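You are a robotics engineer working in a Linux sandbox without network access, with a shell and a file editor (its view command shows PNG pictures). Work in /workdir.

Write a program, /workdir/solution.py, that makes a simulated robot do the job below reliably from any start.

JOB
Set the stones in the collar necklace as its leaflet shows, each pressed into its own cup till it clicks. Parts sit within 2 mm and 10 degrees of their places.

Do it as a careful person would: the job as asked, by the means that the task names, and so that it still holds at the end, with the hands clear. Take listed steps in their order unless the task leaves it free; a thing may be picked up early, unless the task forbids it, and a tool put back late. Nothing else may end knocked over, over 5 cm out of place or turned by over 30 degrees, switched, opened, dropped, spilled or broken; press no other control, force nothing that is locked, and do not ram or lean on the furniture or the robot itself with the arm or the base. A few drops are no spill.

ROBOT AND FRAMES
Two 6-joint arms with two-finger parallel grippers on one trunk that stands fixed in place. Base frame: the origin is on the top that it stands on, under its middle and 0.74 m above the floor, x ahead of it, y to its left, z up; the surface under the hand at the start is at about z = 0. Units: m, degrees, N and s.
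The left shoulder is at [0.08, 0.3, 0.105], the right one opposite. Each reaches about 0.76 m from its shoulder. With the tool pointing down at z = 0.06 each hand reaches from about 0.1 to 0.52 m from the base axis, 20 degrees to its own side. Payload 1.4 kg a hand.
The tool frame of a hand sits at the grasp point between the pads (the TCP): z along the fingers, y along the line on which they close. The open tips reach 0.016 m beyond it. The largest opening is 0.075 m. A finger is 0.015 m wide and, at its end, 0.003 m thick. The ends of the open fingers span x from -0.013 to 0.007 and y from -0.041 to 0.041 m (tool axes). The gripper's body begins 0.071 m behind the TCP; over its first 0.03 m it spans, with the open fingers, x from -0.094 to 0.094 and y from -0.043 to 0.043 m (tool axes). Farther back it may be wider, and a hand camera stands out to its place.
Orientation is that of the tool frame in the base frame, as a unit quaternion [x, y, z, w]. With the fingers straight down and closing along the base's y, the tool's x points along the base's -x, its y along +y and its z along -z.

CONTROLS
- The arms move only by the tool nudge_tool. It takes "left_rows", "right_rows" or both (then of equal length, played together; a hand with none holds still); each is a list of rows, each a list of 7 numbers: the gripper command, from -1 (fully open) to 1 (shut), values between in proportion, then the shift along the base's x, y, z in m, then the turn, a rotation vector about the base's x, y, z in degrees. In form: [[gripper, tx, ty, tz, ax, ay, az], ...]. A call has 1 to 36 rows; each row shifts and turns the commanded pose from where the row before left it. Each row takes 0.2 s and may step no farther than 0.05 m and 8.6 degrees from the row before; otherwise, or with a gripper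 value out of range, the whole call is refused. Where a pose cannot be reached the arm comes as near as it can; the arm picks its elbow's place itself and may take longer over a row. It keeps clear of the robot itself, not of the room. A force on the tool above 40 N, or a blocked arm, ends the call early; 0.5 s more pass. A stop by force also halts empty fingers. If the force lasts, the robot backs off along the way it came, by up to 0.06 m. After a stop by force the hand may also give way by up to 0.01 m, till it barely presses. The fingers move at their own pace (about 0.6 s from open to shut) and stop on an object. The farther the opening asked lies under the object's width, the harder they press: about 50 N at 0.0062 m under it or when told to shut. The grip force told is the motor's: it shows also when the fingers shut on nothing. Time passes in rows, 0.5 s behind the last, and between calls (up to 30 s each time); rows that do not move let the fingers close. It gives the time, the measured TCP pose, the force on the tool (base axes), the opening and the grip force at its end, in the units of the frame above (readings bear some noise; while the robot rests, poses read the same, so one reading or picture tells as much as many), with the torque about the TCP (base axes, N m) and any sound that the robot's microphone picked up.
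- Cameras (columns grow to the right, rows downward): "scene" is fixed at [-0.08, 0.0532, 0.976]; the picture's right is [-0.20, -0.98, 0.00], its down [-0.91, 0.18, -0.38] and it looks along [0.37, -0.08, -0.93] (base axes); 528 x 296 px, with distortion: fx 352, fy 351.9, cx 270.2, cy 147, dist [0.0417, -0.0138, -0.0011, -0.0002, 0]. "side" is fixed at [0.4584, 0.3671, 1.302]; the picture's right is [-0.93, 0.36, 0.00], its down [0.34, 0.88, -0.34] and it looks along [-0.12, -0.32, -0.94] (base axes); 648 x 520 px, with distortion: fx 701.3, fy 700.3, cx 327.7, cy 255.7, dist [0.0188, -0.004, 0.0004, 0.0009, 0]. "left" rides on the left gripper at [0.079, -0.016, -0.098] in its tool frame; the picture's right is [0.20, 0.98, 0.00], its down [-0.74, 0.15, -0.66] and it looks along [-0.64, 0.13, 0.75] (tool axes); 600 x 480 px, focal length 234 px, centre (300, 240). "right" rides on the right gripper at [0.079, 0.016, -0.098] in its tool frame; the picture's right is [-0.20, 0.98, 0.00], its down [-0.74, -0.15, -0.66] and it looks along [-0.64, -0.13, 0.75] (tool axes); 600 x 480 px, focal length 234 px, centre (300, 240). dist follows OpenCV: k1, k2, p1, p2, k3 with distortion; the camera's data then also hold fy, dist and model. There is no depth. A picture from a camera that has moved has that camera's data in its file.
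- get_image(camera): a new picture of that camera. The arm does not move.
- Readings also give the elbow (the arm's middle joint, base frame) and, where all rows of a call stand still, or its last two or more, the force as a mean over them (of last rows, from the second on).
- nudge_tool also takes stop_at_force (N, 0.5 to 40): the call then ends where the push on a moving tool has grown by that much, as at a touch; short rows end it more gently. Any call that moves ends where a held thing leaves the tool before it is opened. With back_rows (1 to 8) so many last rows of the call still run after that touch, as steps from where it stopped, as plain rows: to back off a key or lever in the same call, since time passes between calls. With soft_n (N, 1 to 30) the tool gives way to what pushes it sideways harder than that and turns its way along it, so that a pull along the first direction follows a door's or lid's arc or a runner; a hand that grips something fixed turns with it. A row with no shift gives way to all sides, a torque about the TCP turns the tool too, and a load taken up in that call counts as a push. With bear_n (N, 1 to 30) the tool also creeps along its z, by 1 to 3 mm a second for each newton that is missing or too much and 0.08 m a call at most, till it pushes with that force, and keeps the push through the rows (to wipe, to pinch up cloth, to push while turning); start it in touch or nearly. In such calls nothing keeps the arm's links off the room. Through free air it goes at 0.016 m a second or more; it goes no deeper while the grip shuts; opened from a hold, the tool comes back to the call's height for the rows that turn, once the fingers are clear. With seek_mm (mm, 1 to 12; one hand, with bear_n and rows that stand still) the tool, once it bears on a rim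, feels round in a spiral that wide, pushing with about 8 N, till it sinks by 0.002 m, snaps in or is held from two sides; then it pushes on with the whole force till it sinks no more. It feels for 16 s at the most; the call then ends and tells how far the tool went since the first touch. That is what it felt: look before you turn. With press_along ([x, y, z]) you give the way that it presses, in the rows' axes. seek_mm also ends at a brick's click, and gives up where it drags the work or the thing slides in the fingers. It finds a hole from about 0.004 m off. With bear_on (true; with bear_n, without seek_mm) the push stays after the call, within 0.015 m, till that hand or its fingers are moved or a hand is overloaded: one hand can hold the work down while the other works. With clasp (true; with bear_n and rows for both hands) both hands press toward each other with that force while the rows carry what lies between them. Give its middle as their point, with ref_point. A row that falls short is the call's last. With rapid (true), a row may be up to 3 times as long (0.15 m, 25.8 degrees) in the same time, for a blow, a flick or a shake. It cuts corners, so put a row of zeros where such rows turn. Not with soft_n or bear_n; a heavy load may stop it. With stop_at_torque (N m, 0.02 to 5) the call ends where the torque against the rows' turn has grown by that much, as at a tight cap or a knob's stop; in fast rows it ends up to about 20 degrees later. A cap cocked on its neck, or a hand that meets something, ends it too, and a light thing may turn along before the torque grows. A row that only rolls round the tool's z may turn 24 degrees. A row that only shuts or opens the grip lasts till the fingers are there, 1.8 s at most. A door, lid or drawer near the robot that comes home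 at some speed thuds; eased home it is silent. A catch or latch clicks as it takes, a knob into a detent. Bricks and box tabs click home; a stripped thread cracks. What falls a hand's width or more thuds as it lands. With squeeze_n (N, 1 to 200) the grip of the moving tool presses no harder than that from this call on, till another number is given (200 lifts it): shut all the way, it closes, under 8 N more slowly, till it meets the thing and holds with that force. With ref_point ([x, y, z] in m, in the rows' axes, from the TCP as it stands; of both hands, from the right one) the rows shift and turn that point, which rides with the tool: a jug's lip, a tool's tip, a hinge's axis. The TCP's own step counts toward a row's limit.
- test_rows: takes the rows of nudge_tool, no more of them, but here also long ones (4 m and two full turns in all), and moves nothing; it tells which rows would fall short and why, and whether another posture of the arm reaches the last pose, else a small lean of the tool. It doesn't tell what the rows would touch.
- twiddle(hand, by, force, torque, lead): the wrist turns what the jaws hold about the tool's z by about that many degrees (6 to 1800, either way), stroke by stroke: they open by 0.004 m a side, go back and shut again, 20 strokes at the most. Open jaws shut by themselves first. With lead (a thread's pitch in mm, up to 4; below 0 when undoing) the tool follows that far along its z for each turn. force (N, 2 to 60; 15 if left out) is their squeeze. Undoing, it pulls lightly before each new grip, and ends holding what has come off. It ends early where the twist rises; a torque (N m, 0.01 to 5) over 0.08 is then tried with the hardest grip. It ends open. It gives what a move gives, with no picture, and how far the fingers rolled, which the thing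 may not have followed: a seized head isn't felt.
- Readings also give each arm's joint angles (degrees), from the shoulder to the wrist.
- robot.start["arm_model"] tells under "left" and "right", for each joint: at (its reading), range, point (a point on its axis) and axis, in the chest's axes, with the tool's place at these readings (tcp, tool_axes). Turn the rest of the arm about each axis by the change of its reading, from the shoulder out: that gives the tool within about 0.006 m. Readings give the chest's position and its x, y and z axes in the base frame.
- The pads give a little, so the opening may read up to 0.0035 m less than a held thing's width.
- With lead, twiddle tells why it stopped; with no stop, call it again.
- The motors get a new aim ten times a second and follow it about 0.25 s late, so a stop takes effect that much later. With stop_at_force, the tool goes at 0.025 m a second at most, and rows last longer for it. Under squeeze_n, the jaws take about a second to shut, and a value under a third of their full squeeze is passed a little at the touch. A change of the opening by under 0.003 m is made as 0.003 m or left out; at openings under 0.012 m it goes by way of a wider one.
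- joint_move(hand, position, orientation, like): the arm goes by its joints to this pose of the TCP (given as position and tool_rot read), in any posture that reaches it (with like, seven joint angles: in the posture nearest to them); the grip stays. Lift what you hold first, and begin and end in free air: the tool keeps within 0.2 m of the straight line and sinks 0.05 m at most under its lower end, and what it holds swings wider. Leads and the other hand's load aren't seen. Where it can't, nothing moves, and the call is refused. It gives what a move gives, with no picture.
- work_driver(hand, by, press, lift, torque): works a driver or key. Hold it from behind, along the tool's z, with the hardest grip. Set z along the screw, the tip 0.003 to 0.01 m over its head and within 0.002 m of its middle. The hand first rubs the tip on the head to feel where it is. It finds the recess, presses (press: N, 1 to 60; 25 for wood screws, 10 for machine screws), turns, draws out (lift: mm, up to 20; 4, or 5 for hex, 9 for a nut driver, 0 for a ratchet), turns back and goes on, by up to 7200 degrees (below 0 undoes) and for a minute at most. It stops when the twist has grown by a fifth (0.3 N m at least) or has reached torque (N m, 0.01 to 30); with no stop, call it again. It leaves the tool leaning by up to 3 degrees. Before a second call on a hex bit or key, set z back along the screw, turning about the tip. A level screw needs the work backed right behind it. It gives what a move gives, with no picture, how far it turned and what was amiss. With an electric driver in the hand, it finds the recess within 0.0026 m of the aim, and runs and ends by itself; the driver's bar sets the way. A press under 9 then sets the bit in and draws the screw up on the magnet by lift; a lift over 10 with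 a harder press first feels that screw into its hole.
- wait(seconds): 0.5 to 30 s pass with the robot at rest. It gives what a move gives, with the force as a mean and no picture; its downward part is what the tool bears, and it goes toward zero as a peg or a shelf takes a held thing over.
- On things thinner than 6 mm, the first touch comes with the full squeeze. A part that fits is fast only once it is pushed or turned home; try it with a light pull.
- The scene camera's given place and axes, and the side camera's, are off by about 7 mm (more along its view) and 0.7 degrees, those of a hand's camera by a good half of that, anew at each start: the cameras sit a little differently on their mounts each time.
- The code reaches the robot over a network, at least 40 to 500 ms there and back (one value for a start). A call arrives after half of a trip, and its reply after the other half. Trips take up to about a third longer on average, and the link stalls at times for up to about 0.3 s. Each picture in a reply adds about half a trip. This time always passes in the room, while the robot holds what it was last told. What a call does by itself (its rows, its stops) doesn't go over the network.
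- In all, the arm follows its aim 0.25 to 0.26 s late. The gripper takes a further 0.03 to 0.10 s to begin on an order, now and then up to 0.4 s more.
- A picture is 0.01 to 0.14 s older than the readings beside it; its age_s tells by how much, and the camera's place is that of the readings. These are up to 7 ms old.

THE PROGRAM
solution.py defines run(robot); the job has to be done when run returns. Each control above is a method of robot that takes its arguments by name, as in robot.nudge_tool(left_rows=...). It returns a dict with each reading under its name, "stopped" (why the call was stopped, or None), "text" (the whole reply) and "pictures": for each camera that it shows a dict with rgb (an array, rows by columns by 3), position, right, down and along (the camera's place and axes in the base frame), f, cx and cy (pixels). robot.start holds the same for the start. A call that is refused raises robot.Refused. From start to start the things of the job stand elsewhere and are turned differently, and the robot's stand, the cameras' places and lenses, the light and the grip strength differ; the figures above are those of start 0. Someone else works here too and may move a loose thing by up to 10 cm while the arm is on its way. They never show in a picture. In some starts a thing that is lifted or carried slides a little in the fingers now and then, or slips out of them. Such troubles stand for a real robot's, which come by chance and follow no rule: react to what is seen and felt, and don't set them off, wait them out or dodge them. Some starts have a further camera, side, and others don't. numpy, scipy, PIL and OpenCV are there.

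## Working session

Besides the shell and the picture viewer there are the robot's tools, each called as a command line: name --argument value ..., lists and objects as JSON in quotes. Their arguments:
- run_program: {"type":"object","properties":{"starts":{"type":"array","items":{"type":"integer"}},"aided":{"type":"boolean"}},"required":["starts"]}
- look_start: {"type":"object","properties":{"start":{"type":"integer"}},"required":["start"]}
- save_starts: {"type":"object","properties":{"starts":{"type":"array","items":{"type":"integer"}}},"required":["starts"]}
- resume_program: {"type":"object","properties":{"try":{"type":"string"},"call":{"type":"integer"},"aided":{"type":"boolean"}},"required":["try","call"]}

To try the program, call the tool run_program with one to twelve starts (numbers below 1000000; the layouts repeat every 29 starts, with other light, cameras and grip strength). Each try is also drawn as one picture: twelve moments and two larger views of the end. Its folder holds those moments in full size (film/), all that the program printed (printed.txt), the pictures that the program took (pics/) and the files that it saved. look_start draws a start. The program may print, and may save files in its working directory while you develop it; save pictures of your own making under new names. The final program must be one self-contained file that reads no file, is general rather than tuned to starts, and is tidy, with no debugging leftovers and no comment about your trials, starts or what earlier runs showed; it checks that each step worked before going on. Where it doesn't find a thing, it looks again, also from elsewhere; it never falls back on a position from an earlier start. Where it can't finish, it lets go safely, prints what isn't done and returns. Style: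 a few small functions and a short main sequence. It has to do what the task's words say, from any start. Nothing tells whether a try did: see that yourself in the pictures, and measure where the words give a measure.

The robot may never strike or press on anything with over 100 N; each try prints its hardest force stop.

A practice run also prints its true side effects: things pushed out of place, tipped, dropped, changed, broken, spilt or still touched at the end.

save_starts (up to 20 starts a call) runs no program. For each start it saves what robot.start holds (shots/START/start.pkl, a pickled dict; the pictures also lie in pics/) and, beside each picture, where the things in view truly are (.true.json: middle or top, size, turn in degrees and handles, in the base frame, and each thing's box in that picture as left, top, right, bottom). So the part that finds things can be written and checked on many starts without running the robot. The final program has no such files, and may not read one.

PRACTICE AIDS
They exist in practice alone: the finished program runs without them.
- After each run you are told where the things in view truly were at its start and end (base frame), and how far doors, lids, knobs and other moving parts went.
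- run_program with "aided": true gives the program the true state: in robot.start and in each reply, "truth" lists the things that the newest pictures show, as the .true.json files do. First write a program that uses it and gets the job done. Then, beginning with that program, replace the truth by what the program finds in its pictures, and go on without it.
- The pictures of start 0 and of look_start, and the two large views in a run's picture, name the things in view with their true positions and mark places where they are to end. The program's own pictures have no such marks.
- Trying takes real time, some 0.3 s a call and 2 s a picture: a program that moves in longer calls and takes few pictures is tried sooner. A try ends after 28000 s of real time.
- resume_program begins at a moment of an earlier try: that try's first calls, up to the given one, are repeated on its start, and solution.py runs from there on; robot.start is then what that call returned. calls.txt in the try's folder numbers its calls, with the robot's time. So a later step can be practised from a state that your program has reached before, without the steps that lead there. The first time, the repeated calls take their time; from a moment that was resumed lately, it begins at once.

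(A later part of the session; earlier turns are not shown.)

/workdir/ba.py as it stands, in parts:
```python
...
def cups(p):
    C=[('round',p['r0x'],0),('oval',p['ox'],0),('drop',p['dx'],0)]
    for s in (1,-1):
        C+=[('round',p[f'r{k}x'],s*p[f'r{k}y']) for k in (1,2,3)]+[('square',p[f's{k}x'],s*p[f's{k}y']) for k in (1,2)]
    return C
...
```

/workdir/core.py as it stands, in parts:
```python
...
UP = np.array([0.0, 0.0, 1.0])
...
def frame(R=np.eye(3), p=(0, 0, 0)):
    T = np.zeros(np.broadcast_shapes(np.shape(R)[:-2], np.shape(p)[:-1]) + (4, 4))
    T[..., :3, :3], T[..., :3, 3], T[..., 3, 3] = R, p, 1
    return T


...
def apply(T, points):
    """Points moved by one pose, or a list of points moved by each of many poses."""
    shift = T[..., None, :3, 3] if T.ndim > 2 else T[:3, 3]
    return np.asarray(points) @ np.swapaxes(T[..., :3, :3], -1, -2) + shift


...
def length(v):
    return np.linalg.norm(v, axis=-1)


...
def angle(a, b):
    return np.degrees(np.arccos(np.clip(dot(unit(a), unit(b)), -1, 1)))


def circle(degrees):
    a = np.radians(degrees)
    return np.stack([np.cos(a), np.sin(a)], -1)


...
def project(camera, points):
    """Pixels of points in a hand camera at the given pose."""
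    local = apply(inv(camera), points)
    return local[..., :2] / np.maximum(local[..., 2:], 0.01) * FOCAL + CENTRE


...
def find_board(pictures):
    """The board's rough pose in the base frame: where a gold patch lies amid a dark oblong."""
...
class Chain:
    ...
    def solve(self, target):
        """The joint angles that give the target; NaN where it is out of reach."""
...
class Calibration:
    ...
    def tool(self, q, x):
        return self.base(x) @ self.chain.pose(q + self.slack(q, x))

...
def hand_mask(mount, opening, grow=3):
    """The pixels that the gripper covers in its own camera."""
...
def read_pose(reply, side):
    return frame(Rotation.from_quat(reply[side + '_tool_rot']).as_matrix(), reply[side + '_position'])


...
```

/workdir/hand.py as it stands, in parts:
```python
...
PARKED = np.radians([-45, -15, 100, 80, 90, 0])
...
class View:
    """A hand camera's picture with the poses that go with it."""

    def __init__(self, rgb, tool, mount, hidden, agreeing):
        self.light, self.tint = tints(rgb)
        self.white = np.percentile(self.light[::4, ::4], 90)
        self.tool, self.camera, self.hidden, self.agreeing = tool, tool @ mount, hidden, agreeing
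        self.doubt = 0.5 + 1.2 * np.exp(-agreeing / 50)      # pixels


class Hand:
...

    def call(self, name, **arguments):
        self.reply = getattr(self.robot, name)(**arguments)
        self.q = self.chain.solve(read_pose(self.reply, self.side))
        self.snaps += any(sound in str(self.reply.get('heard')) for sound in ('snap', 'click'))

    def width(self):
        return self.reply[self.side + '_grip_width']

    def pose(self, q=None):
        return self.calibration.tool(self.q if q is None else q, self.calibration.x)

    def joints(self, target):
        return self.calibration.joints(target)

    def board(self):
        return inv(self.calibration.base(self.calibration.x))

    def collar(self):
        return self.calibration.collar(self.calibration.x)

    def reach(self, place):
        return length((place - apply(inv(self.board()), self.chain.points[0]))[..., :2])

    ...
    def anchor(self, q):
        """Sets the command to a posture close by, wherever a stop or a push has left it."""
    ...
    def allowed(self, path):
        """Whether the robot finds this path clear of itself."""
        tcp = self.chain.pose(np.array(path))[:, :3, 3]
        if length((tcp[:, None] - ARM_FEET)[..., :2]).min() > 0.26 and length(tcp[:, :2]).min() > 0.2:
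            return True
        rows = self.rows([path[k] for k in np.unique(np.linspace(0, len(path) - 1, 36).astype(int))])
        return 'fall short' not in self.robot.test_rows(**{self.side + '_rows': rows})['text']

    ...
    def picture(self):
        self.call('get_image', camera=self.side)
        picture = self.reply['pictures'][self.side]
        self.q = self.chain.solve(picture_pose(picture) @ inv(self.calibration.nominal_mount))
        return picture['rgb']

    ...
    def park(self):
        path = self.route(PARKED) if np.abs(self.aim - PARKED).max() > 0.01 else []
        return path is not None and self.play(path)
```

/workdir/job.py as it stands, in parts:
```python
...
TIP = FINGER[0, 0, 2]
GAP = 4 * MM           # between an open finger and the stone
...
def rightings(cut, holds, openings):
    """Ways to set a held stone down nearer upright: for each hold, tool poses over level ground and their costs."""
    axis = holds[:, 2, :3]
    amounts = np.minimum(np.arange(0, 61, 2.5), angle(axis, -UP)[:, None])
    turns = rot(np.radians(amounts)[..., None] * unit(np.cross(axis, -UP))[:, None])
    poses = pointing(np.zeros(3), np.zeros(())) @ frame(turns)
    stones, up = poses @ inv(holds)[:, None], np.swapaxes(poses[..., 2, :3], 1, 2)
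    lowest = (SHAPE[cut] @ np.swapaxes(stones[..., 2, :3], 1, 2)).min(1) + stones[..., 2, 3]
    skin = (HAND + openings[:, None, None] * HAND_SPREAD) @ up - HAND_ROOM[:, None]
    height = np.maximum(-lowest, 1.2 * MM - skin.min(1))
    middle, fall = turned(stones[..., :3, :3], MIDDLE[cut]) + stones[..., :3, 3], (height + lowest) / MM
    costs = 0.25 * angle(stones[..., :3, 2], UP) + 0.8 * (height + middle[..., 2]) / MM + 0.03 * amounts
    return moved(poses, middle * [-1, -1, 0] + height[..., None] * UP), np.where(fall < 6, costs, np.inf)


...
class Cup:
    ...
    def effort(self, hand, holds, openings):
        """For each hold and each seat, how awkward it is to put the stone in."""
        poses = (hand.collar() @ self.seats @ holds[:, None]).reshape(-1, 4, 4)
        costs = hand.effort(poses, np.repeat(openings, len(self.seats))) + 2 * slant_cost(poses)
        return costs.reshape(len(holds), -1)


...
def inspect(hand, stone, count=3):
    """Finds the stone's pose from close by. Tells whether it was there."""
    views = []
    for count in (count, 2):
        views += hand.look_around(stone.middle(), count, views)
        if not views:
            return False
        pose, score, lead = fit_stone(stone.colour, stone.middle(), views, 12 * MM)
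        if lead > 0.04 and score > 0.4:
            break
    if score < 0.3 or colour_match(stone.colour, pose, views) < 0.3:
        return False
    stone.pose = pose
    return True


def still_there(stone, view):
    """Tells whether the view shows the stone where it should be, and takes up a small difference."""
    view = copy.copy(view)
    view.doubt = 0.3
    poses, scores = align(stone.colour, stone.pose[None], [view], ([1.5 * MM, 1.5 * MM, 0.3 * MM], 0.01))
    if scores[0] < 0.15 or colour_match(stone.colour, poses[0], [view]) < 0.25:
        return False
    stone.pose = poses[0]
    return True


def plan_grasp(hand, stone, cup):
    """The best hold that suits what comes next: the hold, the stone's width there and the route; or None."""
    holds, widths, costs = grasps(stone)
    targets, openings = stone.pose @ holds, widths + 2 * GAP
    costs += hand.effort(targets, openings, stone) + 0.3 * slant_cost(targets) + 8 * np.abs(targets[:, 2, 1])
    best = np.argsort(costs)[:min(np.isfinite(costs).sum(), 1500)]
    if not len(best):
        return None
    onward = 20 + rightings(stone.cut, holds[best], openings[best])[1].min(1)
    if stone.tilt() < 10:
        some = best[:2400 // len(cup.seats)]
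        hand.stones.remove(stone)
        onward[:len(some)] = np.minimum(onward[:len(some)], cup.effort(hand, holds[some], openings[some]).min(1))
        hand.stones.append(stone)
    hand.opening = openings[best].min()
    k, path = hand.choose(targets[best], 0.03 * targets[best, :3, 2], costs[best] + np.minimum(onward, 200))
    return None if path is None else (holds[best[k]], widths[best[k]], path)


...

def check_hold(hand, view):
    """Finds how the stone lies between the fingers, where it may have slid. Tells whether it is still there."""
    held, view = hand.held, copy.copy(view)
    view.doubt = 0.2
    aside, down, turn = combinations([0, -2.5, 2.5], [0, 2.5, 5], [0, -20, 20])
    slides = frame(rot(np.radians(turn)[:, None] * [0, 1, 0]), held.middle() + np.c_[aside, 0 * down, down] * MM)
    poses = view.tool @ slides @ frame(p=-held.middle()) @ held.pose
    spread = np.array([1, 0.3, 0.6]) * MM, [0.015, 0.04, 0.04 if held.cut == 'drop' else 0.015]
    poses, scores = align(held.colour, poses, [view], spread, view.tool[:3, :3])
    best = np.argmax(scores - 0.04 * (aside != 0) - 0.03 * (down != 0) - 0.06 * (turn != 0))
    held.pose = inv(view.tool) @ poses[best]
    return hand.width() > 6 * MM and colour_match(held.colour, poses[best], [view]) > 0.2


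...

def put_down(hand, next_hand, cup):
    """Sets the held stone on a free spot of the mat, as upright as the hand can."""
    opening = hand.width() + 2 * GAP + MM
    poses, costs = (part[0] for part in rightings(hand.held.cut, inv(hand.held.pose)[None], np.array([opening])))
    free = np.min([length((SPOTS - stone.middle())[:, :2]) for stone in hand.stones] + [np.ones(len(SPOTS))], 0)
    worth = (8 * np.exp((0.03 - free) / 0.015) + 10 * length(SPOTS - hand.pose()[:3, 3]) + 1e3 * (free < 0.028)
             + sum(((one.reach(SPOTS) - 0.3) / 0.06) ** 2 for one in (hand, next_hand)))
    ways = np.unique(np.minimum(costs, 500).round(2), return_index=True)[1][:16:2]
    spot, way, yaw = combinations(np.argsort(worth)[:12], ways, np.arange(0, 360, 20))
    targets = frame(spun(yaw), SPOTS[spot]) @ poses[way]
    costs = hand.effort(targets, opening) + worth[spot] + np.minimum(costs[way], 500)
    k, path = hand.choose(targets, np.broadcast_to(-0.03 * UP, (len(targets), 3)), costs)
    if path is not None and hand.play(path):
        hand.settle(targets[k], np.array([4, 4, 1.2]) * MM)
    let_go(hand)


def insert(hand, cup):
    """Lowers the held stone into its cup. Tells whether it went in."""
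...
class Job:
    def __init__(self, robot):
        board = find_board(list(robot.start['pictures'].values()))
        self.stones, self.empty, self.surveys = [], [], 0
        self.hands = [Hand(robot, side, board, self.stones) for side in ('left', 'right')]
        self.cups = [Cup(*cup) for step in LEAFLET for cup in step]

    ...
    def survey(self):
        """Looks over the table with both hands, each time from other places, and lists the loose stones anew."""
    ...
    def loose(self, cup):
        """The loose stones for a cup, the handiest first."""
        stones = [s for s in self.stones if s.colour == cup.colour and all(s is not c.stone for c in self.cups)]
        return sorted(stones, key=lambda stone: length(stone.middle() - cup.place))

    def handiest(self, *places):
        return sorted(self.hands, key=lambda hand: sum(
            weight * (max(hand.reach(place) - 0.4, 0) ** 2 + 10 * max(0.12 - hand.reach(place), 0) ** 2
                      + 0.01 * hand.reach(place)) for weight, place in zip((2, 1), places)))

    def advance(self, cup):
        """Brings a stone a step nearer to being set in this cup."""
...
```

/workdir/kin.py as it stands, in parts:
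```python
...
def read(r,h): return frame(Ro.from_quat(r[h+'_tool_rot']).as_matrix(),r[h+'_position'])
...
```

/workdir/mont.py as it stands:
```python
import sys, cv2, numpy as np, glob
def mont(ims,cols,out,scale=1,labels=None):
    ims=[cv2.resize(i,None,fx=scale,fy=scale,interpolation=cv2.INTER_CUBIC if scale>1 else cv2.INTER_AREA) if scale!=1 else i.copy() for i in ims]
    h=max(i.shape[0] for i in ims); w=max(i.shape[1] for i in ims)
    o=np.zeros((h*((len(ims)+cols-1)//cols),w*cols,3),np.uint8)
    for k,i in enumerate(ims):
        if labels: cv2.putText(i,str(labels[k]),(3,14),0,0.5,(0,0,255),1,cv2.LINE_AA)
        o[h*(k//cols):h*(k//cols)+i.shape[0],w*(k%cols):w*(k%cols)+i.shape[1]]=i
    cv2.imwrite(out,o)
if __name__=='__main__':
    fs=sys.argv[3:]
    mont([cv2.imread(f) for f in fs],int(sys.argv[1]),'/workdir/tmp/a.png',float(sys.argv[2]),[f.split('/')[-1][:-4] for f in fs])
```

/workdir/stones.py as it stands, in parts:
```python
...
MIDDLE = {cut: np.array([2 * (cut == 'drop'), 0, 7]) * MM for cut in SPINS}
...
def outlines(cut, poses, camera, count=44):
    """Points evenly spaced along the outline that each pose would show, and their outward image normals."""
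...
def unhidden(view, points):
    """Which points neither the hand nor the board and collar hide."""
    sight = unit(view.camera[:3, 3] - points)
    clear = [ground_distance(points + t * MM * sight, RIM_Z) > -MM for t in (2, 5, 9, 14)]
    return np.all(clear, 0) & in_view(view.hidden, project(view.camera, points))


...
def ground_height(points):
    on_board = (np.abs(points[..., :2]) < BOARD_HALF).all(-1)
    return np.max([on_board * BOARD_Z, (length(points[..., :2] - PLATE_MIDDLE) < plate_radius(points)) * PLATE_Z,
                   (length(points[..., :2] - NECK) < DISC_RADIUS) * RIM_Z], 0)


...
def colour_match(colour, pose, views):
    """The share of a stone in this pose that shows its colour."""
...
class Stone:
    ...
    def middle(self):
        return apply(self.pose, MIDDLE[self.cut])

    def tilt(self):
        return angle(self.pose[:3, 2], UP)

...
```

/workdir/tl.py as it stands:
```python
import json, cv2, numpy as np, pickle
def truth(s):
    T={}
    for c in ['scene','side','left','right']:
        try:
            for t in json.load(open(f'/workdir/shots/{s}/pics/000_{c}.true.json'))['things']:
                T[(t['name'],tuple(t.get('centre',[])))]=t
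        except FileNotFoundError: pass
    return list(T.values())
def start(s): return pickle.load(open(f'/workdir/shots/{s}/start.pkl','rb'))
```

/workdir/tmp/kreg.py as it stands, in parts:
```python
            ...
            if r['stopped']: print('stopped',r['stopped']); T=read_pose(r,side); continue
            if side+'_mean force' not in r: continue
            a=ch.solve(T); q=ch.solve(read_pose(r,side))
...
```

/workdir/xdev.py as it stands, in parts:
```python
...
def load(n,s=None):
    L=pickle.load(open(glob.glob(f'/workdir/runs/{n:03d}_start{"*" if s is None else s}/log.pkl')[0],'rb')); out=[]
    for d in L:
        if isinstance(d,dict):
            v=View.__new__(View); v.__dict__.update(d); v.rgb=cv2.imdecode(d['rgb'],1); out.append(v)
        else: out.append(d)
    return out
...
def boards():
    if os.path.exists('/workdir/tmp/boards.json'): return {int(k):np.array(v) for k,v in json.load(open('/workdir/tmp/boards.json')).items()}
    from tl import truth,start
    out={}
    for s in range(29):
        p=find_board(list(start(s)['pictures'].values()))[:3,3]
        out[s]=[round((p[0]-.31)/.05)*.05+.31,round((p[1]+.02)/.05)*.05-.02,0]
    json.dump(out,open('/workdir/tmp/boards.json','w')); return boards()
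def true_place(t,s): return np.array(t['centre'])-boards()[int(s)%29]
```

```bash
cd /workdir && cat > tmp/pl.py <<'E'
import sys; sys.path.insert(0,'/workdir')
from job import *
import time, json
from tl import truth,start
np.set_printoptions(linewidth=200,suppress=True,precision=1)
B={int(k):np.array(v) for k,v in json.load(open('/workdir/tmp/boards.json')).items()}
class Mock:
    Refused=RuntimeError
    def __init__(s,st): s.start=st
    def test_rows(s,**k): return dict(text='ok')
def mk(t,s):
    c=t['name'].split()[0]; cut=CUT[c]; p=np.array(t['centre'])-B[s]
    spin=dict(round=0,square=45,oval=90,drop=60)[cut] if 10<t['tilt']<170 else 0
    R=Rotation.from_euler('ZYZ',[t['yaw'],t['tilt'],spin],degrees=True).as_matrix()
    if 10<t['tilt']<60:
        ex=np.abs(p[:2])-BOARD_HALF; k=np.argmax(ex); R=Rotation.from_euler('ZYZ',[np.degrees(np.arctan2(*(np.eye(2)[k]*np.sign(p[k]))[::-1])),t['tilt'],spin],degrees=True).as_matrix()
    T=frame(R,p)@frame(p=-MIDDLE[cut])
    if not 10<t['tilt']<60: T[2,3]+=ground_height(p)-apply(T,SHAPE[cut])[:,2].min()
    return Stone(c,T)
for s in map(int,sys.argv[1].split(',')):
    st=start(s); job=Job(Mock(st))
    for h in job.hands:
        h.calibration.nominal_base=inv(frame(p=B[s])); h.aim=h.q=PARKED
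    job.stones+=[mk(t,s) for t in truth(s) if 'stone' in t['name']]
    out=[]
    for cup in job.cups:
        stone=job.loose(cup)[0]; t0=time.time(); res='NONE'
        for h in job.handiest(stone.middle(),cup.place):
            plan=plan_grasp(h,stone,cup)
            if plan:
                hold,w,path=plan; T=stone.pose@hold
                job.stones.remove(stone)
                ce=cup.effort(h,hold[None],[w+2*GAP]).min(); P,c=rightings(stone.cut,hold[None],np.array([w+2*GAP])); k=c[0].argmin()
                job.stones.append(stone)
                res=f"{h.side[0]} r{h.reach(stone.middle()):.2f} sl{angle(T[:3,2],-UP):.0f} ln{np.degrees(np.arcsin(T[2,1])):.0f} w{w*1e3:.0f} tip{apply(hold,TIP*UP)[2]*1e3:.1f} e{h.effort(T[None],w+2*GAP,stone)[0]:.0f} "+(f'cup{ce:.0f}' if stone.tilt()<10 else f'->{angle((P[0,k]@inv(hold))[:3,2],UP):.0f}')
                break
        if len(sys.argv)>2 or stone.tilt()>10 or 'inf' in res or 'NONE' in res: out.append(f'{cup.colour[:2]}{stone.tilt():.0f} {res} {time.time()-t0:.1f}s')
        stone.pose=cup.seats[0]; cup.stone=stone
    print(s,' | '.join(out))
E
python3 tmp/pl.py 0,4 all
```

```text
0 te0 r r0.38 sl0 ln0 w16 tip5.4 e1 cup3 1.9s | re0 r r0.47 sl10 ln0 w16 tip5.9 e2 cup4 1.1s | re0 l r0.44 sl5 ln0 w16 tip5.7 e1 cup4 1.3s | te0 l r0.30 sl0 ln0 w16 tip5.4 e1 cup3 1.8s | te90 l r0.49 sl20 ln0 w15 tip7.5 e2 ->32 0.2s | wh0 l r0.40 sl0 ln0 w16 tip5.4 e1 cup1 1.6s | wh0 r r0.23 sl0 ln0 w16 tip5.4 e1 cup1 2.0s | pu0 l r0.20 sl0 ln0 w17 tip5.4 e1 cup3 0.5s | pu0 l r0.42 sl5 ln0 w17 tip5.7 e1 cup4 0.2s | gr0 l r0.45 sl0 ln0 w17 tip5.4 e2 cup3 0.3s | gr0 r r0.14 sl0 ln0 w17 tip5.4 e6 cup3 0.5s | pi0 r r0.32 sl0 ln0 w19 tip5.4 e1 cup3 1.3s | bl0 l r0.19 sl0 ln0 w22 tip5.4 e1 cup4 0.3s
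4 te0 r r0.33 sl0 ln0 w16 tip5.4 e1 cup3 1.7s | re0 l r0.25 sl0 ln0 w16 tip5.4 e1 cup3 1.9s | re135 r r0.41 sl25 ln0 w16 tip6.1 e1 ->70 0.4s | te0 l r0.42 sl0 ln0 w16 tip5.4 e1 cup3 1.5s | te0 l r0.40 sl0 ln0 w16 tip5.4 e1 cup6 1.3s | wh0 r r0.29 sl0 ln0 w16 tip5.4 e1 cup1 1.8s | wh0 r r0.22 sl5 ln0 w16 tip5.4 e1 cup1 2.0s | pu0 r r0.38 sl0 ln0 w17 tip5.4 e1 cup3 0.5s | pu0 l r0.13 sl10 ln0 w17 tip6.9 e2 cup4 0.4s | gr0 l r0.32 sl0 ln0 w17 tip5.4 e1 cup3 0.5s | gr180 r r0.22 sl35 ln0 w17 tip5.3 e1 ->105 0.3s | pi90 r r0.19 sl5 ln-0 w15 tip7.5 e1 ->32 0.4s | bl0 l r0.19 sl0 ln0 w22 tip5.4 e2 cup4 0.3s
```

```bash
cd /workdir && export OMP_NUM_THREADS=1 && (python3 tmp/pl.py 1,2,3,5,6,7,8,9,10,11,12,13,14,15 > tmp/p1.txt & python3 tmp/pl.py 16,17,18,19,20,21,22,23,24,25,26,27,28 > tmp/p2.txt; wait); cat tmp/p1.txt tmp/p2.txt
```

```text
1 re90 l r0.21 sl15 ln-0 w16 tip4.9 e1 ->35 0.5s
2 re90 l r0.25 sl20 ln-0 w16 tip4.7 e2 ->30 0.4s | pi90 r r0.27 sl35 ln-0 w26 tip4.3 e2 ->15 0.3s
3 re136 l r0.26 sl16 ln-0 w16 tip6.4 e1 ->80 1.1s | bl35 l r0.12 sl30 ln0 w29 tip8.1 e9 ->23 0.2s
5 te90 r r0.48 sl15 ln-0 w16 tip5.9 e1 ->65 0.3s
6 te90 l r0.41 sl10 ln0 w15 tip7.5 e1 ->32 0.5s
7 bl0 NONE 0.3s
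8 re90 l r0.26 sl10 ln-0 w16 tip2.1 e2 ->40 0.6s
9 te180 l r0.50 sl35 ln0 w16 tip7.0 e1 ->105 0.7s
10 bl42 l r0.18 sl2 ln0 w29 tip7.3 e3 ->0 0.2s
11 pi180 r r0.19 sl35 ln0 w19 tip5.3 e2 ->105 1.3s | bl180 l r0.24 sl40 ln0 w22 tip5.0 e1 ->98 0.3s
12 
13 te180 l r0.50 sl35 ln-0 w16 tip7.0 e1 ->105 0.5s
14 re180 r r0.48 sl35 ln-0 w16 tip7.0 e1 ->105 0.9s | re90 l r0.25 sl25 ln-0 w16 tip4.6 e3 ->25 0.5s | pu43 l r0.47 sl7 ln0 w17 tip6.4 e3 ->10 0.1s | pi33 r r0.25 sl18 ln16 w19 tip4.5 e1 ->0 1.0s
15 te90 l r0.48 sl15 ln-0 w15 tip7.5 e1 ->32 0.4s | te135 r r0.49 sl35 ln0 w16 tip5.7 e1 ->60 0.3s | wh90 r r0.28 sl0 ln-0 w15 tip7.5 e1 ->32 0.4s
16 wh0 r r0.41 sl0 ln0 w16 tip5.4 e1 cupinf 1.3s | bl33 l r0.10 sl27 ln0 w29 tip8.0 e23 ->17 0.2s
17 re90 l r0.31 sl35 ln-0 w16 tip5.4 e1 ->15 0.6s | pu90 r r0.43 sl40 ln0 w17 tip5.4 e3 ->10 0.1s | pi30 r r0.30 sl18 ln14 w19 tip5.4 e1 ->0 0.9s
18 re90 l r0.25 sl30 ln0 w16 tip4.4 e2 ->20 0.5s | te90 r r0.44 sl25 ln0 w16 tip1.0 e4 ->25 0.4s | pu0 NONE 0.3s
19 re90 l r0.44 sl0 ln0 w15 tip7.5 e1 ->32 0.3s | wh90 r r0.16 sl15 ln0 w15 tip7.5 e6 ->32 0.7s
20 re180 r r0.47 sl35 ln-0 w16 tip7.0 e1 ->105 0.9s
21 wh90 r r0.42 sl15 ln-0 w16 tip5.9 e1 ->65 0.4s
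22 re90 l r0.46 sl5 ln0 w16 tip5.2 e3 ->45 0.5s | te180 r r0.48 sl35 ln-0 w16 tip7.0 e1 ->105 0.7s | wh0 r r0.42 sl0 ln0 w16 tip3.4 e2 cupinf 1.2s
23 re90 l r0.42 sl0 ln-0 w16 tip5.4 e2 ->50 0.4s | pi90 r r0.25 sl5 ln-0 w15 tip7.5 e1 ->32 0.3s | bl180 l r0.17 sl40 ln0 w29 tip5.0 e1 ->100 0.3s
24 
25 te90 l r0.47 sl15 ln0 w15 tip7.5 e1 ->32 0.5s
26 wh90 r r0.42 sl10 ln0 w15 tip7.5 e1 ->32 0.5s | gr90 l r0.41 sl20 ln-0 w14 tip7.0 e1 ->32 0.1s | gr90 r r0.19 sl10 ln-0 w17 tip5.1 e2 ->40 0.2s
27 re135 r r0.44 sl25 ln0 w16 tip6.1 e1 ->70 0.4s | pi34 r r0.28 sl19 ln-16 w19 tip7.3 e3 ->0 0.8s
28 wh90 r r0.07 sl38 ln-15 w16 tip2.9 e29 ->15 0.7s | bl145 l r0.18 sl25 ln-0 w29 tip7.4 e1 ->80 0.2s
```

```bash
cd /workdir && python3 - <<'E'
s=open('job.py').read()
s=s.replace("costs = 0.25 * angle(stones[..., :3, 2], UP) + 0.8","costs = np.interp(angle(stones[..., :3, 2], UP), *TILT_COST) + 0.8")
s=s.replace("SPOTS = ","TILT_COST = [0, 20, 35, 50, 90, 105, 115, 180], [0, 3, 10, 26, 30, 36, 48, 60]      # a stone rights itself from up to 40 degrees\nSPOTS = ",1)
s=s.replace("min(np.isfinite(costs).sum(), 1500)","min(np.isfinite(costs).sum(), 3000)")
open('job.py','w').write(s)
E
python3 -c "
from xdev import *
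from tl import *
for s,n in ((7,'blue'),(18,'purple'),(16,'white r'),(22,'white r'),(16,'blue')):
    print(s,boards()[s],[((true_place(t,s)*1000).round().tolist(),t['yaw'],t['tilt']) for t in truth(s) if t['name'].startswith(n)])
"
```

```text
Traceback (most recent call last):
  File "<string>", line 2, in <module>
    from xdev import *
  File "/workdir/xdev.py", line 14, in <module>
    _look=Hand.look
          ^^^^
NameError: name 'Hand' is not defined. Did you mean: 'HAND'?
```

```bash
cd /workdir && df -h . | tail -1; du -sh runs; ls runs/014_start2/pics | head -8; ls runs/014_start2/pics | wc -l; head -12 runs/014_start2/calls.txt | cut -c1-150; mv xdev.py xdev_old.py; mv fitdev.py fitdev_old.py
cat > xdev.py <<'E'
"dev harness: logs what the job does against the truth (aided runs)"
import pickle, time, glob, json, os, sys, functools, traceback
import job as J, hand as HM
from job import *
np.set_printoptions(linewidth=200,suppress=True,precision=1)
def boards(): return {int(k):np.array(v) for k,v in json.load(open('/workdir/tmp/boards.json')).items()}
def true_place(t,s): return np.array(t['centre'])-boards()[int(s)%29]
S=dict(depth=0,truth=None,pic=0,stack=[],t=0,file=None,views=None,b=None,heard=[],ncall=0)
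def say(*a):
    if S['file']: print(f"{S['t']:6.0f} #{S['ncall']:<4d} "+'  '*len(S['stack'])+' '.join(str(x) for x in a),file=S['file'],flush=True)
class Spy:
    def __init__(s,r): s.r=r; s.start=r.start; s.Refused=r.Refused
    def __getattr__(s,n):
        f=getattr(s.r,n)
        def g(**k):
            S['ncall']+=1
            try: r=f(**k)
            except s.Refused as e: say('REFUSED',n,str(e)[:200]); raise
            S['t']=r.get('time_s',S['t']); S['last']=r
            if n=='get_image': S['pic']+=1; S['truth']=r.get('truth') or S['truth']; S['rgb']=list(r['pictures'].values())[0]['rgb']
            if n=='test_rows':
                if 'fall short' in r['text']: say('oracle no',r['text'][r['text'].find('('):][:70])
            else:
                if r.get('stopped'): say('STOPPED',r['stopped'][:170])
                if r.get('heard'): say('HEARD',r['heard'])
                if 'fell short' in r['text'] or 'fall short' in r['text']: say('SHORT',r['text'][:200])
            if 'bear_n' in k:
                side='left' if 'left_rows' in k else 'right'; say('bear',k['bear_n'],r.get(side+'_mean force'),r[side+'_position'])
            return r
        return g
def mm(v): return (np.asarray(v)*1000).round(1)
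def vs(colour,pose):
    p=apply(pose,[4.7*MM*(CUT[colour]=='drop'),0,7.4*MM]); out=f'{colour} {mm(p)} tilt {angle(pose[:3,2],UP):.0f} yaw {np.degrees(np.arctan2(pose[1,0],pose[0,0])):.0f}'
    T=[t for t in S['truth'] or [] if t['name'].startswith(colour) and 'stone' in t['name']]
    if T:
        t=min(T,key=lambda t:length(np.array(t['centre'])-S['b']-p)); out+=f" | true{mm(np.array(t['centre'])-S['b']-p).round()} tilt {t['tilt']} yaw {t['yaw']:.0f}"
    return out
def wrap(owner,name,before=None,after=None):
    f=getattr(owner,name)
    @functools.wraps(f)
    def g(*a,**k):
        if before: say(name,before(*a,**k))
        S['stack'].append(name); t0=time.process_time()
        try: r=f(*a,**k)
        finally: S['stack'].pop()
        if after: say(name+':',after(r,*a,**k))
        return r
    setattr(owner,name,g)
def dump(kind,**d):
    if S['views']: pickle.dump(dict(kind=kind,**d),S['views']); S['views'].flush()
def install():
    look=Hand.look
    def look2(self,*a,**k):
        v=look(self,*a,**k); v.id=S['pic']
        dump('view',id=v.id,call=S['ncall'],side=self.side,tool=v.tool,camera=v.camera,agreeing=v.agreeing,width=self.width(),stack=list(S['stack']),truth=S['truth'],q=self.q,aim=self.aim,x=self.calibration.x.copy(),board=self.board(),
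             held=self.held and (self.held.colour,self.held.pose.copy()),stones=[(s.colour,s.pose.copy()) for s in self.stones],force=self.reply[self.side+'_wrist_force'],b=S['b'])
        S['view']=v
        if 'settle' in S['stack']: say('look',v.id,v.agreeing,'err',mm(gap(S['target'],v.tool)[:3]),np.degrees(gap(S['target'],v.tool)[3:]).round(1),'lag',np.degrees(self.aim-self.q).round(1))
        return v
    Hand.look=look2
    settle=Hand.settle
    def settle2(self,target,*a,**k): S['target']=target; return settle(self,target,*a,**k)
    Hand.settle=settle2; wrap(Hand,'settle')
    def fitted(r,colour,place,views,*a,**k):
        dump('fit',colour=colour,place=place,views=[v.id for v in views],pose=r[0],score=r[1],lead=r[2],truth=S['truth'],b=S['b'],stack=list(S['stack']))
        return f'{[(v.id,v.agreeing) for v in views]} score {r[1]:.2f} lead {r[2]:.2f} match {colour_match(colour,r[0],views):.2f} '+vs(colour,r[0])
    wrap(J,'fit_stone',None,fitted)
    wrap(J,'inspect',None,lambda r,h,s,*a,**k:f'{h.side} {r}')
    wrap(J,'still_there',None,lambda r,s,v:f'{r} {v.id} {v.agreeing} '+vs(s.colour,s.pose))
    def planned(r,h,s,c):
        if not r: return 'NONE'
        T=s.pose@r[0]; return f"reach {h.reach(s.middle()):.2f} slant {angle(T[:3,2],-UP):.0f} lean {np.degrees(np.arcsin(T[2,1])):.0f} w {r[1]*1e3:.1f} tip {mm(apply(r[0],TIP*UP))} q {np.degrees(h.joints(T)).round()}"
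    wrap(J,'plan_grasp',None,planned)
    wrap(J,'pick',None,lambda r,h,*a:f'{r} width {h.width()} '+(f'held {mm(h.held.middle())}' if h.held else ''))
    def held(r,h,v):
        dump('hold',view=v.id,colour=h.held.colour,pose=v.tool@h.held.pose)
        return f'{r} {v.id} {v.agreeing} held {mm(h.held.middle())} axis {h.held.pose[:3,2].round(2).tolist()} F {h.reply[h.side+"_wrist_force"]} base {mm((v.tool@h.held.pose)[:3,3])} '+vs(h.held.colour,v.tool@h.held.pose)
    wrap(J,'check_hold',None,held)
    wrap(J,'insert',lambda h,c:f'cup {mm(c.place)} collar {mm(h.collar()[:2,3])}',lambda r,*a:r)
    wrap(J,'put_down',lambda *a:'')
    wrap(J,'let_go',None,lambda r,h:f'{r.colour} {mm(r.middle())} tilt {r.tilt():.0f} slant {angle(h.pose()[:3,2],-UP):.0f}')
    wrap(J,'press',None,lambda r,*a:r)
    wrap(Job,'survey',lambda j:'',lambda r,j:'\n'+'\n'.join('            '+vs(s.colour,s.pose) for s in j.stones))
    wrap(Job,'advance',lambda j,c,*a:f'======== {c.colour} {mm(c.place[:2])}')
def harness(robot,run):
    S['file']=open('log.txt','w'); S['views']=open('views.pkl','wb'); S['truth']=robot.start.get('truth')
    p=find_board(list(robot.start['pictures'].values()))[:3,3]; S['b']=np.array([round((p[0]-.31)/.05)*.05+.31,round((p[1]+.02)/.05)*.05-.02,0])
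    install(); t0=time.time()
    try: run(Spy(robot))
    except Exception: say(traceback.format_exc()); print(traceback.format_exc()[-600:])
    print(f"real {time.time()-t0:.0f}s cpu {time.process_time():.0f}s sim {S['t']:.0f}s calls {S['ncall']} pics {S['pic']}")
def load(n,s):
    d=glob.glob(f'/workdir/runs/{n:03d}_start{s}')[0]; f=open(d+'/views.pkl','rb'); out=[]
    while True:
        try: out.append(pickle.load(f))
        except Exception: break
    pics=sorted(glob.glob(d+'/pics/*.png'),key=lambda p:int(os.path.basename(p).split('_')[0])); pics=[p for p in pics if int(os.path.basename(p).split('_')[0])>0]
    V={e['id']:e for e in out if e['kind']=='view'}
    for e in V.values(): e['path']=pics[e['id']-1] if e['id']<=len(pics) else None
    return V,[e for e in out if e['kind']!='view']
def view(e):
    rgb=cv2.imread(e['path'])[...,::-1].copy(); mount=inv(e['tool'])@e['camera']
    v=View(rgb,e['tool'],mount,hand_mask(mount,e['width']),e['agreeing']); v.rgb=rgb; v.id=e['id']; return v
def overlay(v,cut,pose,half=30,z=3,gain=True):
    c=project(v.camera,apply(pose,[MIDDLE[cut]]))[0]
    im=cv2.resize(cv2.getRectSubPix(v.rgb,(2*half,2*half),tuple(map(float,c)))[...,::-1],None,fx=z,fy=z,interpolation=cv2.INTER_CUBIC)
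    im=np.clip(im*min(3,230/np.percentile(im,97)),0,255).astype(np.uint8).copy()
    pts,n=outlines(cut,pose[None],v.camera); px=(project(v.camera,pts[0])-c)*z+half*z-0.5
    for p,ok in zip(px,unhidden(v,pts[0])): cv2.circle(im,tuple((p*16).astype(int).tolist()),14,(0,255,255) if ok else (0,0,255),-1,cv2.LINE_AA,4)
    return im
E
cat > solution.py <<'E'
import os; os.environ['OMP_NUM_THREADS']=os.environ['OPENBLAS_NUM_THREADS']='1'
import sys; sys.path.insert(0,'/workdir')
import xdev, job
def main(robot):
    j=job.Job(robot)
    for hand in j.hands:
        hand.park(); hand.anchor(hand.aim)
    j.survey()
    for cup in [j.cups[k] for k in (0,1,7,11)]:
        for _ in range(6):
            if not cup.stone: j.advance(cup)
    for hand in j.hands: hand.park()
    print([c.colour for c in j.cups if c.stone])
def run(robot): xdev.harness(robot,main)
E
python3 -c "
from xdev import *
from tl import *
for s,n in ((7,'blue'),(18,'purple'),(16,'white r'),(22,'white r'),(16,'blue')):
    print(s,boards()[s],[((true_place(t,s)*1000).round().tolist(),t['yaw'],t['tilt']) for t in truth(s) if t['name'].startswith(n)])
"
```

```text
/dev/vda        252G  2.4G   79G   3% /
855M	runs
000_left.json
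000_left.png
000_right.json
000_right.png
000_scene.json
000_scene.png
000_side.json
000_side.png
92
1 3.3 s nudge_tool
2 6.2 s nudge_tool
3 6.4 s test_rows
4 11.5 s nudge_tool
5 13.1 s nudge_tool
6 13.3 s get_image
7 15.1 s nudge_tool
8 15.3 s get_image
9 15.7 s test_rows
10 18.6 s nudge_tool
11 18.9 s get_image
12 22.3 s nudge_tool
7 [0.3 0.  0. ] [([-161.0, 262.0, 8.0], -64.0, 0)]
18 [0.3 0.  0. ] [([110.0, 134.0, 17.0], 161.0, 0), ([-153.0, 240.0, 7.0], -66.0, 0)]
16 [0.3 0.1 0. ] [([3.0, -241.0, 18.0], -87.0, 0), ([110.0, -187.0, 18.0], -54.0, 0)]
22 [0.4 0.  0. ] [([-73.0, -156.0, 18.0], -148.0, 0), ([69.0, -123.0, 18.0], -110.0, 0)]
16 [0.3 0.1 0. ] [([-149.0, 211.0, 13.0], -46.0, 33)]
```

run_program --starts '[12,2]' --aided true

```text
start 12: the program ran to its end; ended at 17 s after 10 calls; force stops 0; side effects: none; picture: runs/015_start12/film.png
truly, at the start (base frame, m): teal round stone middle [0.336, 0.241, 0.018], turned 15.0 degrees; teal round stone middle [0.486, 0.167, 0.018], turned 126.0 degrees; teal round stone middle [0.474, -0.128, 0.018], turned 53.0 degrees; red round stone middle [0.294, 0.195, 0.018], turned 16.0 degrees; red round stone middle [0.404, -0.127, 0.018], turned -46.0 degrees; white round stone middle [0.357, -0.277, 0.008], turned 70.0 degrees; white round stone middle [0.488, -0.163, 0.018], turned -15.0 degrees; purple square stone middle [0.496, 0.23, 0.017], turned 0.0 degrees; purple square stone middle [0.225, 0.193, 0.017], turned 11.0 degrees; green square stone middle [0.3, -0.14, 0.017], turned 70.0 degrees; green square stone middle [0.413, 0.241, 0.017], turned -76.0 degrees; blue oval stone middle [0.165, 0.236, 0.008], turned -31.0 degrees; pink drop stone middle [0.203, -0.056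, 0.008], turned -50.0 degrees; teal t-shirt middle [0.356, -0.512, 0.036], its own corners (two of the hem, then the upper outer ends) [[0.36, -0.591, 0.005], [0.352, -0.519, 0.005], [0.454, -0.463, 0.005], [0.279, -0.567, 0.005]], the middle of its top edge [0.379, -0.428, 0.009], 20% lying open; white basket middle [0.365, -0.515, 0.043], turned 0.0 degrees; black project board middle [0.36, 0.03, 0.01], turned -90.0 degrees
truly, at the end (base frame, m): teal round stone middle [0.336, 0.241, 0.018], turned 15.0 degrees; teal round stone middle [0.486, 0.167, 0.018], turned 126.0 degrees; teal round stone middle [0.474, -0.128, 0.018], turned 53.0 degrees; red round stone middle [0.294, 0.195, 0.018], turned 16.0 degrees; red round stone middle [0.404, -0.127, 0.018], turned -46.0 degrees; white round stone middle [0.357, -0.277, 0.008], turned 70.0 degrees; white round stone middle [0.488, -0.163, 0.018], turned -15.0 degrees; purple square stone middle [0.496, 0.23, 0.017], turned 0.0 degrees; purple square stone middle [0.225, 0.193, 0.017], turned 11.0 degrees; green square stone middle [0.3, -0.14, 0.017], turned 70.0 degrees; green square stone middle [0.413, 0.241, 0.017], turned -76.0 degrees; blue oval stone middle [0.165, 0.236, 0.008], turned -31.0 degrees; pink drop stone middle [0.203, -0.056, 0.008], turned -50.0 degrees; teal t-shirt middle [0.356, -0.512, 0.036], its own corners (two of the hem, then the upper outer ends) [[0.36, -0.591, 0.005], [0.352, -0.519, 0.005], [0.454, -0.463, 0.005], [0.279, -0.567, 0.005]], the middle of its top edge [0.379, -0.428, 0.009], 20% lying open; collar necklace middle [0.365, 0.03, 0.013], turned -90.0 degrees; white basket middle [0.365, -0.515, 0.043], turned 0.0 degrees
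)
                                 ~~~~~~~~~~~~^^
  File "/workdir/hand.py", line 191, in picture
    self.call('get_image', camera=self.side)
    ~~~~~~~~~^^^^^^^^^^^^^^^^^^^^^^^^^^^^^^^
  File "/workdir/hand.py", line 34, in call
    self.q = self.chain.solve(read_pose(self.reply, self.side))
                              ~~~~~~~~~^^^^^^^^^^^^^^^^^^^^^^^
  File "/workdir/core.py", line 492, in read_pose
    return frame(Rotation.from_quat(reply[side + '_tool_rot']).as_matrix(), reply[side + '_position'])
                                    ~~~~~^^^^^^^^^^^^^^^^^^^^
KeyError: 'left_tool_rot'

real 14s cpu 1s sim 16s calls 10 pics 1

start 2: the program ran to its end; ended at 16 s after 10 calls; force stops 0; side effects: none; picture: runs/015_start2/film.png
truly, at the start (base frame, m): teal round stone middle [0.468, 0.099, 0.018], turned 94.0 degrees; teal round stone middle [0.461, 0.158, 0.018], turned -158.0 degrees; teal round stone middle [0.509, -0.128, 0.008], turned -19.0 degrees; red round stone middle [0.312, 0.285, 0.008], turned 3.0 degrees; red round stone middle [0.473, -0.14, 0.018], turned -38.0 degrees; white round stone middle [0.299, -0.261, 0.018], turned 123.0 degrees; white round stone middle [0.389, -0.155, 0.018], turned 49.0 degrees; purple square stone middle [0.381, 0.123, 0.017], turned -26.0 degrees; purple square stone middle [0.225, 0.184, 0.017], turned -153.0 degrees; green square stone middle [0.182, -0.114, 0.007], turned 37.0 degrees; green square stone middle [0.417, 0.175, 0.017], turned 155.0 degrees; blue oval stone middle [0.175, 0.174, 0.008], turned 66.0 degrees; pink drop stone middle [0.195, -0.064, 0.007], turned 126.0 degrees; teal t-shirt middle [0.356, -0.562, 0.036], its own corners (two of the hem, then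 the upper outer ends) [[0.36, -0.641, 0.005], [0.352, -0.569, 0.005], [0.454, -0.513, 0.005], [0.279, -0.617, 0.005]], the middle of its top edge [0.379, -0.478, 0.009], 20% lying open; white basket middle [0.365, -0.565, 0.043], turned 0.0 degrees; short brown ring cone middle [0.675, 0.295, 0.028], turned -90.0 degrees
truly, at the end (base frame, m): teal round stone middle [0.468, 0.099, 0.018], turned 94.0 degrees; teal round stone middle [0.461, 0.158, 0.018], turned -158.0 degrees; teal round stone middle [0.509, -0.128, 0.008], turned -19.0 degrees; red round stone middle [0.312, 0.285, 0.008], turned 3.0 degrees; red round stone middle [0.473, -0.14, 0.018], turned -38.0 degrees; white round stone middle [0.299, -0.261, 0.018], turned 123.0 degrees; white round stone middle [0.389, -0.155, 0.018], turned 49.0 degrees; purple square stone middle [0.381, 0.123, 0.017], turned -26.0 degrees; purple square stone middle [0.225, 0.184, 0.017], turned -153.0 degrees; green square stone middle [0.182, -0.114, 0.007], turned 37.0 degrees; green square stone middle [0.417, 0.175, 0.017], turned 155.0 degrees; blue oval stone middle [0.175, 0.174, 0.008], turned 66.0 degrees; pink drop stone middle [0.195, -0.064, 0.007], turned 126.0 degrees; teal t-shirt middle [0.356, -0.562, 0.036], its own corners (two of the hem, then the upper outer ends) [[0.36, -0.641, 0.005], [0.352, -0.569, 0.005], [0.454, -0.513, 0.005], [0.279, -0.617, 0.005]], the middle of its top edge [0.379, -0.478, 0.009], 20% lying open; collar necklace middle [0.365, -0.02, 0.013], turned -90.0 degrees; white basket middle [0.365, -0.565, 0.043], turned 0.0 degrees
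)
                                 ~~~~~~~~~~~~^^
  File "/workdir/hand.py", line 191, in picture
    self.call('get_image', camera=self.side)
    ~~~~~~~~~^^^^^^^^^^^^^^^^^^^^^^^^^^^^^^^
  File "/workdir/hand.py", line 34, in call
    self.q = self.chain.solve(read_pose(self.reply, self.side))
                              ~~~~~~~~~^^^^^^^^^^^^^^^^^^^^^^^
  File "/workdir/core.py", line 492, in read_pose
    return frame(Rotation.from_quat(reply[side + '_tool_rot']).as_matrix(), reply[side + '_position'])
                                    ~~~~~^^^^^^^^^^^^^^^^^^^^
KeyError: 'left_tool_rot'

real 12s cpu 1s sim 16s calls 10 pics 1
```

```bash
cd /workdir && python3 - <<'E'
s=open('hand.py').read()
s=s.replace('''        self.call('get_image', camera=self.side)
        picture = self.reply['pictures'][self.side]
''','''        picture = self.listen(self.robot.get_image(camera=self.side))['pictures'][self.side]
''')
s=s.replace('''    def call(self, name, **arguments):
        self.reply = getattr(self.robot, name)(**arguments)
        self.q = self.chain.solve(read_pose(self.reply, self.side))
        self.snaps += any(sound in str(self.reply.get('heard')) for sound in ('snap', 'click'))
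''','''    def listen(self, reply):
        self.snaps += any(sound in str(reply.get('heard')) for sound in ('snap', 'click'))
        return reply

    def call(self, name, **arguments):
        self.reply = self.listen(getattr(self.robot, name)(**arguments))
        self.q = self.chain.solve(read_pose(self.reply, self.side))
''')
open('hand.py','w').write(s)
E
```

```text
(no output)
```

run_program --starts '[2]' --aided true

```text
start 2: the program ran to its end; ended at 1010 s after 492 calls; force stops 0; side effects: none; picture: runs/016_start2/film.png
truly, at the start (base frame, m): teal round stone middle [0.468, 0.099, 0.018], turned 94.0 degrees; teal round stone middle [0.461, 0.158, 0.018], turned -158.0 degrees; teal round stone middle [0.509, -0.128, 0.008], turned -19.0 degrees; red round stone middle [0.312, 0.285, 0.008], turned 3.0 degrees; red round stone middle [0.473, -0.14, 0.018], turned -38.0 degrees; white round stone middle [0.299, -0.261, 0.018], turned 123.0 degrees; white round stone middle [0.389, -0.155, 0.018], turned 49.0 degrees; purple square stone middle [0.381, 0.123, 0.017], turned -26.0 degrees; purple square stone middle [0.225, 0.184, 0.017], turned -153.0 degrees; green square stone middle [0.182, -0.114, 0.007], turned 37.0 degrees; green square stone middle [0.417, 0.175, 0.017], turned 155.0 degrees; blue oval stone middle [0.175, 0.174, 0.008], turned 66.0 degrees; pink drop stone middle [0.195, -0.064, 0.007], turned 126.0 degrees; teal t-shirt middle [0.356, -0.562, 0.036], its own corners (two of the hem, then the upper outer ends) [[0.36, -0.641, 0.005], [0.352, -0.569, 0.005], [0.454, -0.513, 0.005], [0.279, -0.617, 0.005]], the middle of its top edge [0.379, -0.478, 0.009], 20% lying open; white basket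 middle [0.365, -0.565, 0.043], turned 0.0 degrees; short brown ring cone middle [0.675, 0.295, 0.028], turned -90.0 degrees
truly, at the end (base frame, m): teal round stone middle [0.346, -0.021, 0.021], turned 70.0 degrees; teal round stone middle [0.461, 0.158, 0.018], turned -158.0 degrees; teal round stone middle [0.509, -0.128, 0.008], turned -19.0 degrees; red round stone middle [0.277, 0.119, 0.018], turned 132.0 degrees; red round stone middle [0.417, -0.053, 0.027], turned -10.0 degrees; white round stone middle [0.299, -0.261, 0.018], turned 123.0 degrees; white round stone middle [0.389, -0.155, 0.018], turned 49.0 degrees; purple square stone middle [0.314, 0.017, 0.02], turned 180.0 degrees; purple square stone middle [0.225, 0.184, 0.017], turned -153.0 degrees; green square stone middle [0.147, -0.041, 0.007], turned 30.0 degrees; green square stone middle [0.417, 0.175, 0.017], turned 155.0 degrees; blue oval stone middle [0.175, 0.174, 0.008], turned 66.0 degrees; pink drop stone middle [0.197, -0.023, 0.007], turned 128.0 degrees; teal t-shirt middle [0.356, -0.562, 0.036], its own corners (two of the hem, then the upper outer ends) [[0.36, -0.641, 0.005], [0.352, -0.569, 0.005], [0.454, -0.513, 0.005], [0.279, -0.617, 0.005]], the middle of its top edge [0.379, -0.478, 0.009], 20% lying open; white basket middle [0.365, -0.565, 0.043], turned 0.0 degrees
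['teal', 'purple']
real 1026s cpu 61s sim 1010s calls 492 pics 181
```

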